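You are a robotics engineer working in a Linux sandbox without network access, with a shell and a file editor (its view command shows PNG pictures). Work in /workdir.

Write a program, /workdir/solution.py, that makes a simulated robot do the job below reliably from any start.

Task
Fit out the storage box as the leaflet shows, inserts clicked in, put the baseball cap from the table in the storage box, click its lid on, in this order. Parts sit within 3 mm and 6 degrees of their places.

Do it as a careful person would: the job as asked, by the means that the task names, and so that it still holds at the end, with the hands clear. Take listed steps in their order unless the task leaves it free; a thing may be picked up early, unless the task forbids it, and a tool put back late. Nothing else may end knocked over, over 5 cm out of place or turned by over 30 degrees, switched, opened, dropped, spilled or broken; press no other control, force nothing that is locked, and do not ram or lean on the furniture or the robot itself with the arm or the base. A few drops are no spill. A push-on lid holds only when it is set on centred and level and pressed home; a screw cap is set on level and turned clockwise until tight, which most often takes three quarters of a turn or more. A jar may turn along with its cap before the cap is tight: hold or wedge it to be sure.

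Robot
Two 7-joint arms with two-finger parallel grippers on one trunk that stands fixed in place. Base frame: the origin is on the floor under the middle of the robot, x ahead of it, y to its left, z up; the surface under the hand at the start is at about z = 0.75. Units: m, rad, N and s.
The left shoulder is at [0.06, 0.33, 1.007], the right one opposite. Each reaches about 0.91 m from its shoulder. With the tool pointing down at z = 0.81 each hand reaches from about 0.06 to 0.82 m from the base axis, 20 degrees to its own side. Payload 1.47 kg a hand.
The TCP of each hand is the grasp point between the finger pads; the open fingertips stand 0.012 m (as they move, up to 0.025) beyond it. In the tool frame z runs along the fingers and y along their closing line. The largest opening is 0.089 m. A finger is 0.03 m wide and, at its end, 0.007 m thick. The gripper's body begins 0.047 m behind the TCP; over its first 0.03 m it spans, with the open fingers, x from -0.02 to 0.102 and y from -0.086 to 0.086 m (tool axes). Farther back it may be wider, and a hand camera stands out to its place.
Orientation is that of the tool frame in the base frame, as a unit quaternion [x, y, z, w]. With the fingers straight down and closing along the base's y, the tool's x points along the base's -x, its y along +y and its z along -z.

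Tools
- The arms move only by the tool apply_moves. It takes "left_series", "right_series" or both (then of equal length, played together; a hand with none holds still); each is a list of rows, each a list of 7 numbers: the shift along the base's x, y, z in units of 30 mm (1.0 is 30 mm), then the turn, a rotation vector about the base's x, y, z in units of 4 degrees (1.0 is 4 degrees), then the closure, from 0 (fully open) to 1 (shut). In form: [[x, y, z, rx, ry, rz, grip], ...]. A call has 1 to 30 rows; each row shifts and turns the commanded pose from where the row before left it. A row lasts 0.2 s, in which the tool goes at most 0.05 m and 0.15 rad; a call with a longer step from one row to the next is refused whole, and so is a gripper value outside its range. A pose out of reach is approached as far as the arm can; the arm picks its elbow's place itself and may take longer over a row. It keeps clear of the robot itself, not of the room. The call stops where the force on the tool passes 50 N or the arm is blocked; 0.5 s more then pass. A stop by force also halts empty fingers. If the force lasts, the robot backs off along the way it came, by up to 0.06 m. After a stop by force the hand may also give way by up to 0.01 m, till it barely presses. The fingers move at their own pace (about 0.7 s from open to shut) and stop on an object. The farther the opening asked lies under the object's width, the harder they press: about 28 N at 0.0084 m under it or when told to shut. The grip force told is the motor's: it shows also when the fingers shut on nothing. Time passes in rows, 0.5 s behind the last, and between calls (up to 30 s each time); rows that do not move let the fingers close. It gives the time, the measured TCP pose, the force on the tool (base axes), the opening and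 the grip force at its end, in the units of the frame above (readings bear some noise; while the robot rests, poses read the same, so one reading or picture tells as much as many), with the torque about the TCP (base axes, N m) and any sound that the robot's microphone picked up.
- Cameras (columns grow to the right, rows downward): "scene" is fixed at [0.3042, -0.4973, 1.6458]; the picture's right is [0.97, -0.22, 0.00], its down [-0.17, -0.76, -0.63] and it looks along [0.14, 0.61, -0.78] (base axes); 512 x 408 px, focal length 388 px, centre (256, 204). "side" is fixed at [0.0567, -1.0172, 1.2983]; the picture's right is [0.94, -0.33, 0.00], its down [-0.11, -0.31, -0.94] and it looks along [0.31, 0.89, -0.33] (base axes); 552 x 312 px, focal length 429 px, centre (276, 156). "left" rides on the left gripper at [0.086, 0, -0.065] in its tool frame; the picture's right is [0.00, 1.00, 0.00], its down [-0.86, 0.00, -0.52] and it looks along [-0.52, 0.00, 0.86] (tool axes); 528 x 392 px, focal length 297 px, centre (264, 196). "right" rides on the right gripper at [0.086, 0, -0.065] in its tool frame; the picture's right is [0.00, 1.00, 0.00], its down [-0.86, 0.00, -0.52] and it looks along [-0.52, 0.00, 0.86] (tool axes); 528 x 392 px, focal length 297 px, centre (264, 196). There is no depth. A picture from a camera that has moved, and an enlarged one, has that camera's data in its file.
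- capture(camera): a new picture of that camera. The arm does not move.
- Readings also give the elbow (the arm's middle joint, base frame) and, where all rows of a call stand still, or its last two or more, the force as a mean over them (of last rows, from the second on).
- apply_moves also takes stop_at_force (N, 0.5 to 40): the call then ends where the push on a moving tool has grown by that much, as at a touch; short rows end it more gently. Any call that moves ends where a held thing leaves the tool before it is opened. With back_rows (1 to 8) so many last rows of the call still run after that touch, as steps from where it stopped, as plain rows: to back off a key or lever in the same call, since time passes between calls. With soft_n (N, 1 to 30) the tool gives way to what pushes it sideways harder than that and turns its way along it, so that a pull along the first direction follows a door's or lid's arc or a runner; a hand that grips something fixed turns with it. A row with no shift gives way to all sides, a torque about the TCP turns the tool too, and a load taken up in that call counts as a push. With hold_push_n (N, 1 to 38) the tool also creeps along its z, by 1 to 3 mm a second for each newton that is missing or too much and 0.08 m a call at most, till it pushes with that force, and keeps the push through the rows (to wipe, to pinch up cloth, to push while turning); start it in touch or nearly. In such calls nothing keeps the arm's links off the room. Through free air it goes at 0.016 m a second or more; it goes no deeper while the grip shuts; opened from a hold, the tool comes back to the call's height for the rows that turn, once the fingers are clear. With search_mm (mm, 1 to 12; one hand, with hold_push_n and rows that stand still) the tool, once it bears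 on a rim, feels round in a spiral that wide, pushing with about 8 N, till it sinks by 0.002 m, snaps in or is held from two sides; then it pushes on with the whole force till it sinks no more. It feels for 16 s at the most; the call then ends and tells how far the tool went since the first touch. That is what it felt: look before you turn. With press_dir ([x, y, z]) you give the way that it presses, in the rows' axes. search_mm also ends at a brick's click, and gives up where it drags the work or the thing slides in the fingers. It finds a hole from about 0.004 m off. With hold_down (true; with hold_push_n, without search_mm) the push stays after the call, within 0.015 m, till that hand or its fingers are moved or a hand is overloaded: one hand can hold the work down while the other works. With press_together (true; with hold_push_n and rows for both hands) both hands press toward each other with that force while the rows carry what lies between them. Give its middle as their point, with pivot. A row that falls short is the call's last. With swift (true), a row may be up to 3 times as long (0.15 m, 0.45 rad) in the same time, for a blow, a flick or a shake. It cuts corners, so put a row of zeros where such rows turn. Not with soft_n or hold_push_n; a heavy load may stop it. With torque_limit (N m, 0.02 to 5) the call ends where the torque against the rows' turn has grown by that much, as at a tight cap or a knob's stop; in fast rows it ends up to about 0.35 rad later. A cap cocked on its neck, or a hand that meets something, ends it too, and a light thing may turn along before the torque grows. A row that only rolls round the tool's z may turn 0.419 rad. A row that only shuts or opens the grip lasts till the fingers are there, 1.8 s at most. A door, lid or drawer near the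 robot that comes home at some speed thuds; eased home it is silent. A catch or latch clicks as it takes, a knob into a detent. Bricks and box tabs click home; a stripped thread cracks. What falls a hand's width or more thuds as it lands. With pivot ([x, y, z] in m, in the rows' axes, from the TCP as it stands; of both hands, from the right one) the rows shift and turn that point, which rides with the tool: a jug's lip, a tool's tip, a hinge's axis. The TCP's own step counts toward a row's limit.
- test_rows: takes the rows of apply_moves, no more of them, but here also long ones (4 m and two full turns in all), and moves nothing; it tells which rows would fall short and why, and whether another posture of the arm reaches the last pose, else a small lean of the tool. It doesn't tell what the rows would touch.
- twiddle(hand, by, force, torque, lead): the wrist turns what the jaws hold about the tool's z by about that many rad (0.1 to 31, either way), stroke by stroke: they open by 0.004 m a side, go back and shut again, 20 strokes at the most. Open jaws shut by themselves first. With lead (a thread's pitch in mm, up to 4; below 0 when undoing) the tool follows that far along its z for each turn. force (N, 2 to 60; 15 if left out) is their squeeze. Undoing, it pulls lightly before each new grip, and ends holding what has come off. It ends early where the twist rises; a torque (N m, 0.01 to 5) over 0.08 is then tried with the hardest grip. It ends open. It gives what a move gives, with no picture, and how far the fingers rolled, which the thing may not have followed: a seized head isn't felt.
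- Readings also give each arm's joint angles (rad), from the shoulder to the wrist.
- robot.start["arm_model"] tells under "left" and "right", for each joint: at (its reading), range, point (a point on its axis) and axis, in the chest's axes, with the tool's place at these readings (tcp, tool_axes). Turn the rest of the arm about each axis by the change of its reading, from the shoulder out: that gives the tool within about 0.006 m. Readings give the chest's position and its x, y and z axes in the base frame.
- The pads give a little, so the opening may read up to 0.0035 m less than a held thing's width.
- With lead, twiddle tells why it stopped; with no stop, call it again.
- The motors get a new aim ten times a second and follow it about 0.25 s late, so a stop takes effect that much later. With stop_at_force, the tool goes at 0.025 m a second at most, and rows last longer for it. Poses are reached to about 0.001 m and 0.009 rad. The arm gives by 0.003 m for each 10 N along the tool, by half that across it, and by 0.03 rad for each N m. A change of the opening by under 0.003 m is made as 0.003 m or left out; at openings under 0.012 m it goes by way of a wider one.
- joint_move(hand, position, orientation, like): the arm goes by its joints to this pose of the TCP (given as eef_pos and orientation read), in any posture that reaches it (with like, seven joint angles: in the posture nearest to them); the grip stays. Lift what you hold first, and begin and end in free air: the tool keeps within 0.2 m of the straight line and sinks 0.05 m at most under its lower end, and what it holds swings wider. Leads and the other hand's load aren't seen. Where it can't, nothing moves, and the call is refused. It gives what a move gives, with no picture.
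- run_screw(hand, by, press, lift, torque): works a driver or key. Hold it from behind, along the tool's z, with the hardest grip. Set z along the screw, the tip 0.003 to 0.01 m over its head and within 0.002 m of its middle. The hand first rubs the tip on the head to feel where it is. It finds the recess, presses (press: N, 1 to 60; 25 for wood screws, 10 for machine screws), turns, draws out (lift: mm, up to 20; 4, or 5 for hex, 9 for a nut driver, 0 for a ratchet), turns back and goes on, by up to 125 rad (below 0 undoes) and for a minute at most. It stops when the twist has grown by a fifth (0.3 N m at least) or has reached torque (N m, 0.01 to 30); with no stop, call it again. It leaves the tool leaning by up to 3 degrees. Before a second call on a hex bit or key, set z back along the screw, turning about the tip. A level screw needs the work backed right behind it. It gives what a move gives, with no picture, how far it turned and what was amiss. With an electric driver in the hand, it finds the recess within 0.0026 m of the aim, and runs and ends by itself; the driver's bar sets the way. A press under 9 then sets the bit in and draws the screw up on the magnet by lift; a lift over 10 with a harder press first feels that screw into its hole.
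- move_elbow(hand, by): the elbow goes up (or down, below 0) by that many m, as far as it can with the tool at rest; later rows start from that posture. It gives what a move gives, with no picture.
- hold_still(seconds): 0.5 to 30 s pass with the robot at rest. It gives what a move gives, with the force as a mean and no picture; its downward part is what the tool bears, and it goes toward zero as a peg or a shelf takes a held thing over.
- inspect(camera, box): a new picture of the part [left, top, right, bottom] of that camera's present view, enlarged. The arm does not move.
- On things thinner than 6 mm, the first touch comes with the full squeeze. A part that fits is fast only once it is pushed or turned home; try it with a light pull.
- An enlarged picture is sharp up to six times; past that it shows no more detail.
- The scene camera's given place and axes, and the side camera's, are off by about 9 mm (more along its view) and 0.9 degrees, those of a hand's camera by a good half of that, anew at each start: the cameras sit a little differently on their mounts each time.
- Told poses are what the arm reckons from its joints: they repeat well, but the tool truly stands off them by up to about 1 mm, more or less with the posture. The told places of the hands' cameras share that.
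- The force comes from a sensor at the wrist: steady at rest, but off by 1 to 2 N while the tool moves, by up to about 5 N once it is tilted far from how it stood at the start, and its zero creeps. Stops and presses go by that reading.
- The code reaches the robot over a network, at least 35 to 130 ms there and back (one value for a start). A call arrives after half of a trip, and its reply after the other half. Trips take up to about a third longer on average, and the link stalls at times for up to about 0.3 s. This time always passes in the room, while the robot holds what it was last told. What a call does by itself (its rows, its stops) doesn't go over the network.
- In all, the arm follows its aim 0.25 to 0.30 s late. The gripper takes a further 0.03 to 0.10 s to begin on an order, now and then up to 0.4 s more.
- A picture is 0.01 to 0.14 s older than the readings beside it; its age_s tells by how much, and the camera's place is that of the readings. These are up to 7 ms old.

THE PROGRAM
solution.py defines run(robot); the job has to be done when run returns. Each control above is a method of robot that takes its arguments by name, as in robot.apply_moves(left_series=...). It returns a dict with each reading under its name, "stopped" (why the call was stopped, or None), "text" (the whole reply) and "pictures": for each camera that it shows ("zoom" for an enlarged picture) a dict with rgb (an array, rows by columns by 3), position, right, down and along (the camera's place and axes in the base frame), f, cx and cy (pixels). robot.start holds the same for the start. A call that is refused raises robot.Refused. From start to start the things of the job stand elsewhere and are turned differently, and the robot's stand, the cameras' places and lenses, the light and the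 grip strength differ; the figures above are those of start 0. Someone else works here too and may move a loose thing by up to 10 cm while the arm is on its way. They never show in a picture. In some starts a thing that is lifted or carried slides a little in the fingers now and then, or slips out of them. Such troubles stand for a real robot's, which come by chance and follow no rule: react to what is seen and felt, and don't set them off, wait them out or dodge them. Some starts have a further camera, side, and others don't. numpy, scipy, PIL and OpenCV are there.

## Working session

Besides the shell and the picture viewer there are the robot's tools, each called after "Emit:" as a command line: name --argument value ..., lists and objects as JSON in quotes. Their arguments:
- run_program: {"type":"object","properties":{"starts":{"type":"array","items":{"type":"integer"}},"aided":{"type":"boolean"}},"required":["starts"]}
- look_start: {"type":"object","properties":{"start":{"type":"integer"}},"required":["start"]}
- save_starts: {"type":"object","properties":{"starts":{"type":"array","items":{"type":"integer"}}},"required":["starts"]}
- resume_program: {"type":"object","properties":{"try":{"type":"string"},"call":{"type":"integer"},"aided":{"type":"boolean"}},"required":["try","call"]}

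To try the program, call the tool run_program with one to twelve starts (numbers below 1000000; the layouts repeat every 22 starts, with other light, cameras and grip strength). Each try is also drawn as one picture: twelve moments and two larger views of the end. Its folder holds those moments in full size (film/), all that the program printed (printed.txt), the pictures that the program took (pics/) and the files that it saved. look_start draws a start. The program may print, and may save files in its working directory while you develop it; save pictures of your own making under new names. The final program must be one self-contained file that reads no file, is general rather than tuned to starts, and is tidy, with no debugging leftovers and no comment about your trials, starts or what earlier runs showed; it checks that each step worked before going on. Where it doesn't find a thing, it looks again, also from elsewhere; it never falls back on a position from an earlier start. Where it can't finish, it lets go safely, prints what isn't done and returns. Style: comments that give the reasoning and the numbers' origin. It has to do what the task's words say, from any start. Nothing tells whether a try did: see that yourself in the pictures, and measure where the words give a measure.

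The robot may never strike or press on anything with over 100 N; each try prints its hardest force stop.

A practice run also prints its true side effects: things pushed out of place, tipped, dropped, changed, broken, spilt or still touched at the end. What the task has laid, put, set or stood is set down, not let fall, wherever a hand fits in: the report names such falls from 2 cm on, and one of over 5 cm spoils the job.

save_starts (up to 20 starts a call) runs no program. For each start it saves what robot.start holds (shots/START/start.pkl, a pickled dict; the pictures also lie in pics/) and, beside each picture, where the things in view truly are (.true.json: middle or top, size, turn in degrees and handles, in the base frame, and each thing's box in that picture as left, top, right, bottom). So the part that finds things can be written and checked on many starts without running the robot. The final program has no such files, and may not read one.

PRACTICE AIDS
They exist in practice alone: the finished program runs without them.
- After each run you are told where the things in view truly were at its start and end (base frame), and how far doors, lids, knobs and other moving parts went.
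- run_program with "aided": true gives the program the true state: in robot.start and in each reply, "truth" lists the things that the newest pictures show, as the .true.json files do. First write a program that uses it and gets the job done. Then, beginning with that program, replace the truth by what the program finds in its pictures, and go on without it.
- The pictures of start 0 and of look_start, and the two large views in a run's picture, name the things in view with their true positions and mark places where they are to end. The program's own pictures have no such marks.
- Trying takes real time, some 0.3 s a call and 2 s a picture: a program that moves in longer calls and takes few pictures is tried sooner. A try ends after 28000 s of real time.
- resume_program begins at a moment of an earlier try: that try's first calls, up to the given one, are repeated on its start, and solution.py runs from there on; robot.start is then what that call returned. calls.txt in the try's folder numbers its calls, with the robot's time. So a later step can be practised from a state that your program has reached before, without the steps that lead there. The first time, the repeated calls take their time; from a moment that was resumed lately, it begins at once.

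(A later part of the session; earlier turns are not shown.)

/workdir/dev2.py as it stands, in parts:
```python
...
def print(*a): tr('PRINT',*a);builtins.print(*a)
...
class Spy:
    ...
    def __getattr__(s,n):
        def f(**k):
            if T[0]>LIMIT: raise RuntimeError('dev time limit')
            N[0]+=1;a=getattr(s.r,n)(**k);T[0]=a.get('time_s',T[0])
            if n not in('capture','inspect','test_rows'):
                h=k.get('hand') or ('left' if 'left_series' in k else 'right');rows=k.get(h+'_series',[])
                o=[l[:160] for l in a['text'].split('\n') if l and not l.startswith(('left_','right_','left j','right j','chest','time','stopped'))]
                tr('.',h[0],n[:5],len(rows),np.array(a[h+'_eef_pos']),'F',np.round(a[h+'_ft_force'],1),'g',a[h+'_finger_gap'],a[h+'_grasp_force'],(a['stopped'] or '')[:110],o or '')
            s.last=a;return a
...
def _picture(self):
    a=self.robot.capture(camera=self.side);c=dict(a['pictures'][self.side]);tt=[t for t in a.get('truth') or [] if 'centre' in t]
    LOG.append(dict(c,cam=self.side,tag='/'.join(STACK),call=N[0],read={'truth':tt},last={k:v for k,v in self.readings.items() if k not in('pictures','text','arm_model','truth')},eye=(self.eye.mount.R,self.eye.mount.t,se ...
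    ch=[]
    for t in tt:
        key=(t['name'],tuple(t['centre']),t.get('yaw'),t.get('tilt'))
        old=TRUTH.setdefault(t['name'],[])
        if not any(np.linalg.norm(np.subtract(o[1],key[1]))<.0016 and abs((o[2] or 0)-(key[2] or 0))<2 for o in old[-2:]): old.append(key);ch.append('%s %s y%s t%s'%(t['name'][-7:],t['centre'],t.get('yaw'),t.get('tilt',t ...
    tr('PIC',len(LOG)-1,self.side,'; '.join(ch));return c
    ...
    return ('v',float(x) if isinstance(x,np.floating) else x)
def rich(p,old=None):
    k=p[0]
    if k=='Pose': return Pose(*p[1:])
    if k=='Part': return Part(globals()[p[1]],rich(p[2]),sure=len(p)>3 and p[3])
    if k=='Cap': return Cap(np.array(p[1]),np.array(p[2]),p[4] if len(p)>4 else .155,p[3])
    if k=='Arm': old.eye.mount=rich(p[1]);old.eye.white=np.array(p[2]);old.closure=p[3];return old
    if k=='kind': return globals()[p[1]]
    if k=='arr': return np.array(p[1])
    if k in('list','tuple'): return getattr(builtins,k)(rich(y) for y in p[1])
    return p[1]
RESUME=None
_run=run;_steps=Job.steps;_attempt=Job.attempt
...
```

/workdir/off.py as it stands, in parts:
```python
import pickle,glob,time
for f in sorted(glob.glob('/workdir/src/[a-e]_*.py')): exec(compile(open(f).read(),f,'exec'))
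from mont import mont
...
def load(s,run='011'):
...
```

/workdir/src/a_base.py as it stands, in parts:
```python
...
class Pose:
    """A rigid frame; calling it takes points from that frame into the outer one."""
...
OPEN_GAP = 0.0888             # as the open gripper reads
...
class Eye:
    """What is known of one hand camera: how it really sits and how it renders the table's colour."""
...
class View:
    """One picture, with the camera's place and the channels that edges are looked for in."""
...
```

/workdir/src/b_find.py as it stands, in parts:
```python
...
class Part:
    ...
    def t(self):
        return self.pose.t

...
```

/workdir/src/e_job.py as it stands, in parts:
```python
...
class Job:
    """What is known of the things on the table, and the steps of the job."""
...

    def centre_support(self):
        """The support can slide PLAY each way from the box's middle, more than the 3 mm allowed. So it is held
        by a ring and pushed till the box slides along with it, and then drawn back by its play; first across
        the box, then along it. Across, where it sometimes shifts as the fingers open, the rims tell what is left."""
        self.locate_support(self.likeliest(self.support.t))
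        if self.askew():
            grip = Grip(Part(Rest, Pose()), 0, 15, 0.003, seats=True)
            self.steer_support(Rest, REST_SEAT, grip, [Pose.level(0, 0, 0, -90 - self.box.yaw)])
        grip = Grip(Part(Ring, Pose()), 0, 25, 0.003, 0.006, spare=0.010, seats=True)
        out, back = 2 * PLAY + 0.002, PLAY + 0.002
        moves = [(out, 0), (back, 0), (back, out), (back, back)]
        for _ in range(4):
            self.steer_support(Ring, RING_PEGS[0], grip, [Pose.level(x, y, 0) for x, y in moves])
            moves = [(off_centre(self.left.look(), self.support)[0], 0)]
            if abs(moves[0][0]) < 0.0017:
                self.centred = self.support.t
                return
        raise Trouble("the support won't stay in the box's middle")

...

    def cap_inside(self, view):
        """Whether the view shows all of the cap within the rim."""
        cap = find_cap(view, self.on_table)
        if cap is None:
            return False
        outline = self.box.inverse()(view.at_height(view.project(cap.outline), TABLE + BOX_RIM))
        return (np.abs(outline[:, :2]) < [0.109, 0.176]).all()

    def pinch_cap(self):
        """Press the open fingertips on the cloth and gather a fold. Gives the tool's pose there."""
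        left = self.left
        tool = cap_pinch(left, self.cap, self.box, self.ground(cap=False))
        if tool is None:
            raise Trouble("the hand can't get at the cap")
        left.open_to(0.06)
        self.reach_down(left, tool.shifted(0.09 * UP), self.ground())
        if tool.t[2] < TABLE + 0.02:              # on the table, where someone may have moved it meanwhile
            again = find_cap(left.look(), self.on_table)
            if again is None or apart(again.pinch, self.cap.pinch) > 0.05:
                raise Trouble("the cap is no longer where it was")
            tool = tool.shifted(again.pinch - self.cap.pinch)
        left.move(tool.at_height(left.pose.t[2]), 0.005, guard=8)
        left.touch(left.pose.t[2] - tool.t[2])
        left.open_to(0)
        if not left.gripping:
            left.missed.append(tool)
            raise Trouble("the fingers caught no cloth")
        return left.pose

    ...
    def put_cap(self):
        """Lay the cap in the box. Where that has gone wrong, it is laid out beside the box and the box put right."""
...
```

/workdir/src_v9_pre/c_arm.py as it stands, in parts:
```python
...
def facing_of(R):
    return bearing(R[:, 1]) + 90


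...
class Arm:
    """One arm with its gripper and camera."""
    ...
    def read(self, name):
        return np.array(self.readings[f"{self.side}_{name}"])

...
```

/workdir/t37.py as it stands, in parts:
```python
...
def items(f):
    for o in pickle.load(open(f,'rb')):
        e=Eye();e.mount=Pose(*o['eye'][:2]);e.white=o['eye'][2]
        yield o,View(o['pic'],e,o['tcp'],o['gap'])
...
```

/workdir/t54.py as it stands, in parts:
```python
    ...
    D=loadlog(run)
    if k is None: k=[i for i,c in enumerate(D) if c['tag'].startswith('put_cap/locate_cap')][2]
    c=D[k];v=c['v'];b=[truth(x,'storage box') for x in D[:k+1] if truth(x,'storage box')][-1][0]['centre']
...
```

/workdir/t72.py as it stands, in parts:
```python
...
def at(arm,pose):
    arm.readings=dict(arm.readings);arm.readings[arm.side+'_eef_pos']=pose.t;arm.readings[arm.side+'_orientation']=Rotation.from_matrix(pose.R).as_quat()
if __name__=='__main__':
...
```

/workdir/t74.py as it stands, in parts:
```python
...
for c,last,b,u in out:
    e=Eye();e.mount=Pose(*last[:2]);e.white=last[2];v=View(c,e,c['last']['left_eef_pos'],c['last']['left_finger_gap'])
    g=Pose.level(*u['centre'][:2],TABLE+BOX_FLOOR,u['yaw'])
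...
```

View /tmp/a.png

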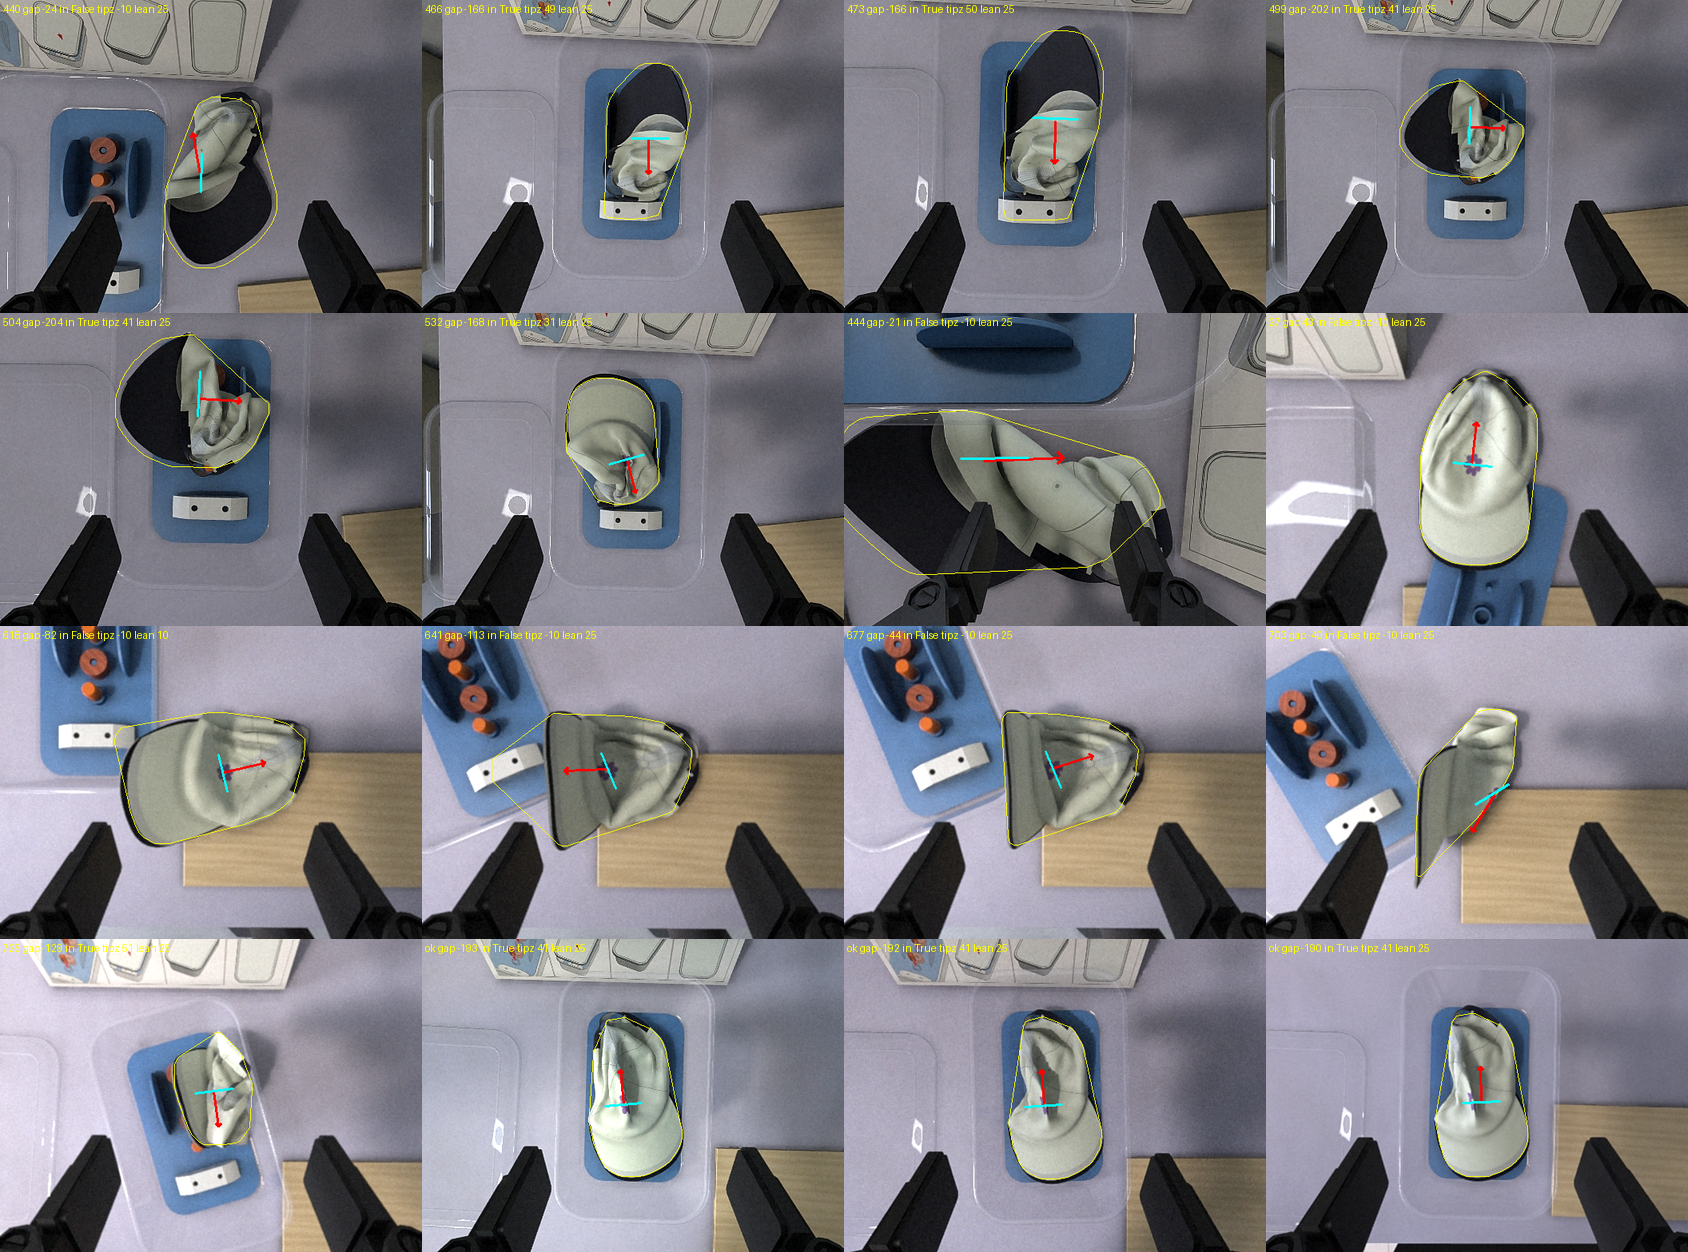

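```bash
cd /workdir; cat > t77.py <<'E'
import glob,pickle,sys,numpy as np
def ns(d):
    g={}
    for f in sorted(glob.glob(f'/workdir/{d}/[a-e]_*.py')): exec(compile(open(f).read(),f,'exec'),g)
    return g
A,B=ns('src_v8'),ns('src');n=0
for run in sorted(glob.glob('runs/04[02]_*')):
    D=pickle.load(open(f'{run}/log.pkl','rb'));st=D['states'][1][2];bx=st['box'][2];D=D['log'];o=[]
    on=lambda p:(p[...,0]>.15)&(p[...,1]<.8)&~((p[...,0]>bx[0]+.19)&(p[...,1]>bx[1]-.17))
    for i,c in enumerate(D):
        if not(i<4 or 'cap' in c['tag'] or c['tag']=='centre_support'): continue
        r=[]
        for g in (A,B):
            last=[x for x in D if x['cam']==c['cam']][-1]['eye'];e=g['Eye']();e.mount=g['Pose'](*last[:2]);e.white=last[2]
            r.append(g['find_cap'](g['View'](c,e,c['last'][c['cam']+'_eef_pos'],c['last'][c['cam']+'_finger_gap']),on))
        a,b=r;n+=1
        if (a is None)!=(b is None): o.append((i,c['tag'][-12:],'new' if b else 'lost',b and b.t.round(2)[:2].tolist()))
        elif a and (np.linalg.norm(a.t-b.t)>.002 or np.linalg.norm(a.pinch-b.pinch)>.002 or abs(a.yaw-b.yaw)>2): o.append((i,c['tag'][-12:],((b.t-a.t)[:2]*1e3).round().tolist(),((b.pinch-a.pinch)[:2]*1e3).round().tolist(),round(b.yaw-a.yaw),b.hang))
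    print(run[5:],o)
print(n)
E
python3 t77.py 2>&1 | cut -c1-260
cat > t78.py <<'E'
# dry run of put_cap: a robot that does as told; pictures are replayed from a log
import pickle,glob,sys,builtins,traceback
for f in sorted(glob.glob('/workdir/src/[a-e]_*.py')): exec(compile(open(f).read(),f,'exec'))
src=open('dev2.py').read();exec(src[src.index('def rich'):src.index('RESUME=None')])
D=pickle.load(open('runs/042_start53/log.pkl','rb'));L=D['log']
class Rb:
    class Refused(Exception): pass
    start=pickle.load(open('shots/9/start.pkl','rb'))
    def __init__(s): s.r={k:v for k,v in s.start.items() if k not in('pictures',)};s.r['stopped']=None;s.r['text']=''
    def out(s): return dict(s.r)
    def joint_move(s,hand,position,orientation,like): s.r[hand+'_eef_pos']=position;s.r[hand+'_orientation']=orientation;return s.out()
    def test_rows(s,**k): return {'text':'every row is in reach'}
    def apply_moves(s,stop_at_force=None,**k):
        (n,rows),=k.items();h=n[:-7]
        for r in rows:
            assert np.linalg.norm(r[:3])*.03<.05 and np.radians(np.linalg.norm(r[3:6])*4)<.15
            s.r[h+'_eef_pos']=np.add(s.r[h+'_eef_pos'],np.multiply(r[:3],.03));s.r[h+'_orientation']=(Rotation.from_rotvec(np.radians(np.multiply(r[3:6],4)))*Rotation.from_quat(s.r[h+'_orientation'])).as_quat()
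        s.r[h+'_finger_gap']=max(.003,(1-r[6])*OPEN_GAP);s.r[h+'_grasp_force']=20*(r[6]>.99)
        print('  ',len(rows),np.round(s.r[h+'_eef_pos'],3),round(facing_of(Rotation.from_quat(s.r[h+'_orientation']).as_matrix())),stop_at_force or '') if V else 0
        return s.out()
def view(c):
    last=[x for x in L if x['cam']=='left'][-1]['eye'];e=Eye();e.mount=Pose(*last[:2]);e.white=last[2]
    return View(c,e,c['last']['left_eef_pos'],c['last']['left_finger_gap'])
by=lambda t:[c for c in L if t in c['tag']]
empty,table,close,inside=by('centre_support')[-1],by('put_cap/locate_cap')[-1],by('pinch_cap')[-1],by('cap_inside')[-1]
for V,seq,bad in((1,[empty,table,close,inside],0),(0,[inside]*2+[table,empty,empty,empty,close,inside],1)):
    j=Job(Rb());k=max(k for k in D['states'] if k<=9)
    for n,p in D['states'][9][2].items(): setattr(j,n,rich(p,getattr(j,n,None)))
    j.centred=j.support.t;seq=list(seq);Arm.look=lambda s:view(seq.pop(0))
    if bad:
        vb=j.view_box;f=[0]
        def vb2(): v,ok=vb();f[0]+=1;return v,ok and f[0]>1
        j.view_box=vb2
    j.put_cap();print('done, left',len(seq))
E
python3 t78.py
```

```text
040_start24 [(0, 'survey', [0.0, 1.0], [10.0, 48.0], -153, 0.21), (56, '_cap/look_at', [0.0, 0.0], [4.0, -13.0], 0, 0.21)]
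040_start26 [(0, 'survey', [0.0, 0.0], [4.0, 29.0], -161, 0.21)]
040_start28 []
040_start30 [(0, 'survey', 'new', [0.24, -0.67])]
040_start31 [(0, 'survey', 'new', [0.6, -0.02])]
040_start32 [(0, 'survey', 'new', [0.62, -0.04])]
040_start34 []
040_start36 []
040_start38 [(0, 'survey', [-1.0, 18.0], [-6.0, 36.0], -148, 0.21)]
040_start40 [(0, 'survey', [0.0, 17.0], [14.0, 31.0], -148, 0.21), (59, 'put_cap', 'new', [0.59, 0.13]), (62, '_cap/look_at', [0.0, 0.0], [2.0, -6.0], 0, 0.21)]
040_start42 [(43, '_cap/look_at', [0.0, 0.0], [3.0, -15.0], 0, 0.21)]
040_start43 [(0, 'survey', 'new', [0.23, -0.36])]
042_start49 [(0, 'survey', [-2.0, 18.0], [9.0, -31.0], -147, 0.21)]
042_start50 []
042_start53 []
042_start54 [(0, 'survey', [-1.0, 17.0], [12.0, 45.0], -155, 0.21)]
042_start55 [(0, 'survey', [-1.0, 21.0], [12.0, 56.0], -140, 0.21)]
042_start56 []
042_start57 [(0, 'survey', [0.0, 0.0], [12.0, 32.0], -156, 0.21)]
042_start59 [(0, 'survey', 'new', [0.22, -0.67])]
042_start61 [(0, 'survey', [0.0, 0.0], [4.0, -56.0], -149, 0.21)]
042_start63 [(0, 'survey', 'new', [0.24, -0.65])]
042_start64 []
042_start65 []
235
   2 [ 0.36 -0.58  1.02] -40 
   2 [0.433 0.294 1.08 ] 0 
   2 [0.598 0.043 1.01 ] 0 
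   1 [0.598 0.043 1.01 ] 0 
   15 [0.633 0.053 0.852] -9 
   2 [0.637 0.052 0.852] -9 8
   30 [0.637 0.052 0.807] -9 3
   30 [0.637 0.052 0.762] -9 3
   1 [0.637 0.052 0.762] -9 
   24 [0.637 0.052 1.04 ] -9 
   24 [0.513 0.293 1.04 ] -1 
   11 [0.513 0.293 0.93 ] -1 8
   6 [0.481 0.293 0.88 ] -1 8
   5 [0.456 0.294 0.85 ] -1 8
   4 [0.456 0.294 0.825] -1 8
   1 [0.456 0.294 0.825] -1 
   8 [0.456 0.294 0.87 ] -1 
   5 [0.456 0.294 0.96 ] -1 
   1 [0.456 0.294 0.96 ] -1 
   6 [0.433 0.294 1.08 ] 0 
done, left 0Traceback (most recent call last):
  File "/workdir/t78.py", line 34, in <module>
    j.put_cap();print('done, left',len(seq))
    ~~~~~~~~~^^
  File "/workdir/src/e_job.py", line 563, in put_cap
    self.centre_support()
    ~~~~~~~~~~~~~~~~~~~^^
  File "/workdir/src/e_job.py", line 462, in centre_support
    self.locate_support(self.likeliest(self.support.t))
    ~~~~~~~~~~~~~~~~~~~^^^^^^^^^^^^^^^^^^^^^^^^^^^^^^^^
  File "/workdir/src/e_job.py", line 136, in locate_support
    pose = self.search("crown support", find_support, near, 0.36, self.left)
  File "/workdir/src/e_job.py", line 66, in search
    found = finder(self.look_at(point, height, arm))
                   ~~~~~~~~~~~~^^^^^^^^^^^^^^^^^^^^
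  File "/workdir/src/e_job.py", line 59, in look_at
    return arm.look()
           ~~~~~~~~^^
  File "/workdir/t78.py", line 29, in <lambda>
    j.centred=j.support.t;seq=list(seq);Arm.look=lambda s:view(seq.pop(0))
                                                               ~~~~~~~^^^
IndexError: pop from empty list
```

```bash
cd /workdir && wc -l src/*.py && ls
```

```text
   448 src/a_base.py
   424 src/b_find.py
   301 src/c_arm.py
   397 src/d_plan.py
   773 src/e_job.py
  2343 total
ba.npy
ba.py
build.py
capped.pkl
clear.pkl
col.py
crop.py
dev.py
dev2.py
e1.py
e2.py
ed.py
ends.pkl
exp
fing.npy
fing.py
fitted.pkl
hands.pkl
kin.py
lay.py
lib0.py
lint.py
mont.py
off.py
p90.py
p91.py
peg.py
pics
pr.py
rests.pkl
runs
shots
solution.py
src
src_v1
src_v2
src_v3
src_v4
src_v5
src_v6
src_v7
src_v8
src_v9_pre
start0
states22.pkl
t1.py
t10.py
t11.py
t12.py
t13.py
t14.py
t15.py
t16.py
t17.py
t18.py
t19.py
t2.py
t20.py
t21.py
t22.py
t23.py
t24.py
t25.py
t26.py
t27.py
t28.py
t29.py
t3.py
t30.py
t31.out
t31.py
t32.py
t33.py
t34.py
t35.py
t36.py
t37.py
t38.py
t39.py
t4.py
t40.py
t41.py
t42.py
t43.py
t44.py
t45.py
t46.py
t47.py
t48.py
t49.py
t5.py
t50.py
t51.py
t52.py
t53.py
t54.py
t55.py
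t56.py
t57.py
t58.py
t59.py
t6.py
t60.py
t61.py
t7.py
t70.py
t71.py
t72.py
t73.py
t74.py
t75.py
t76.py
t77.py
t78.py
t8.py
t9.py
tv.sh
v
vis0.py
```

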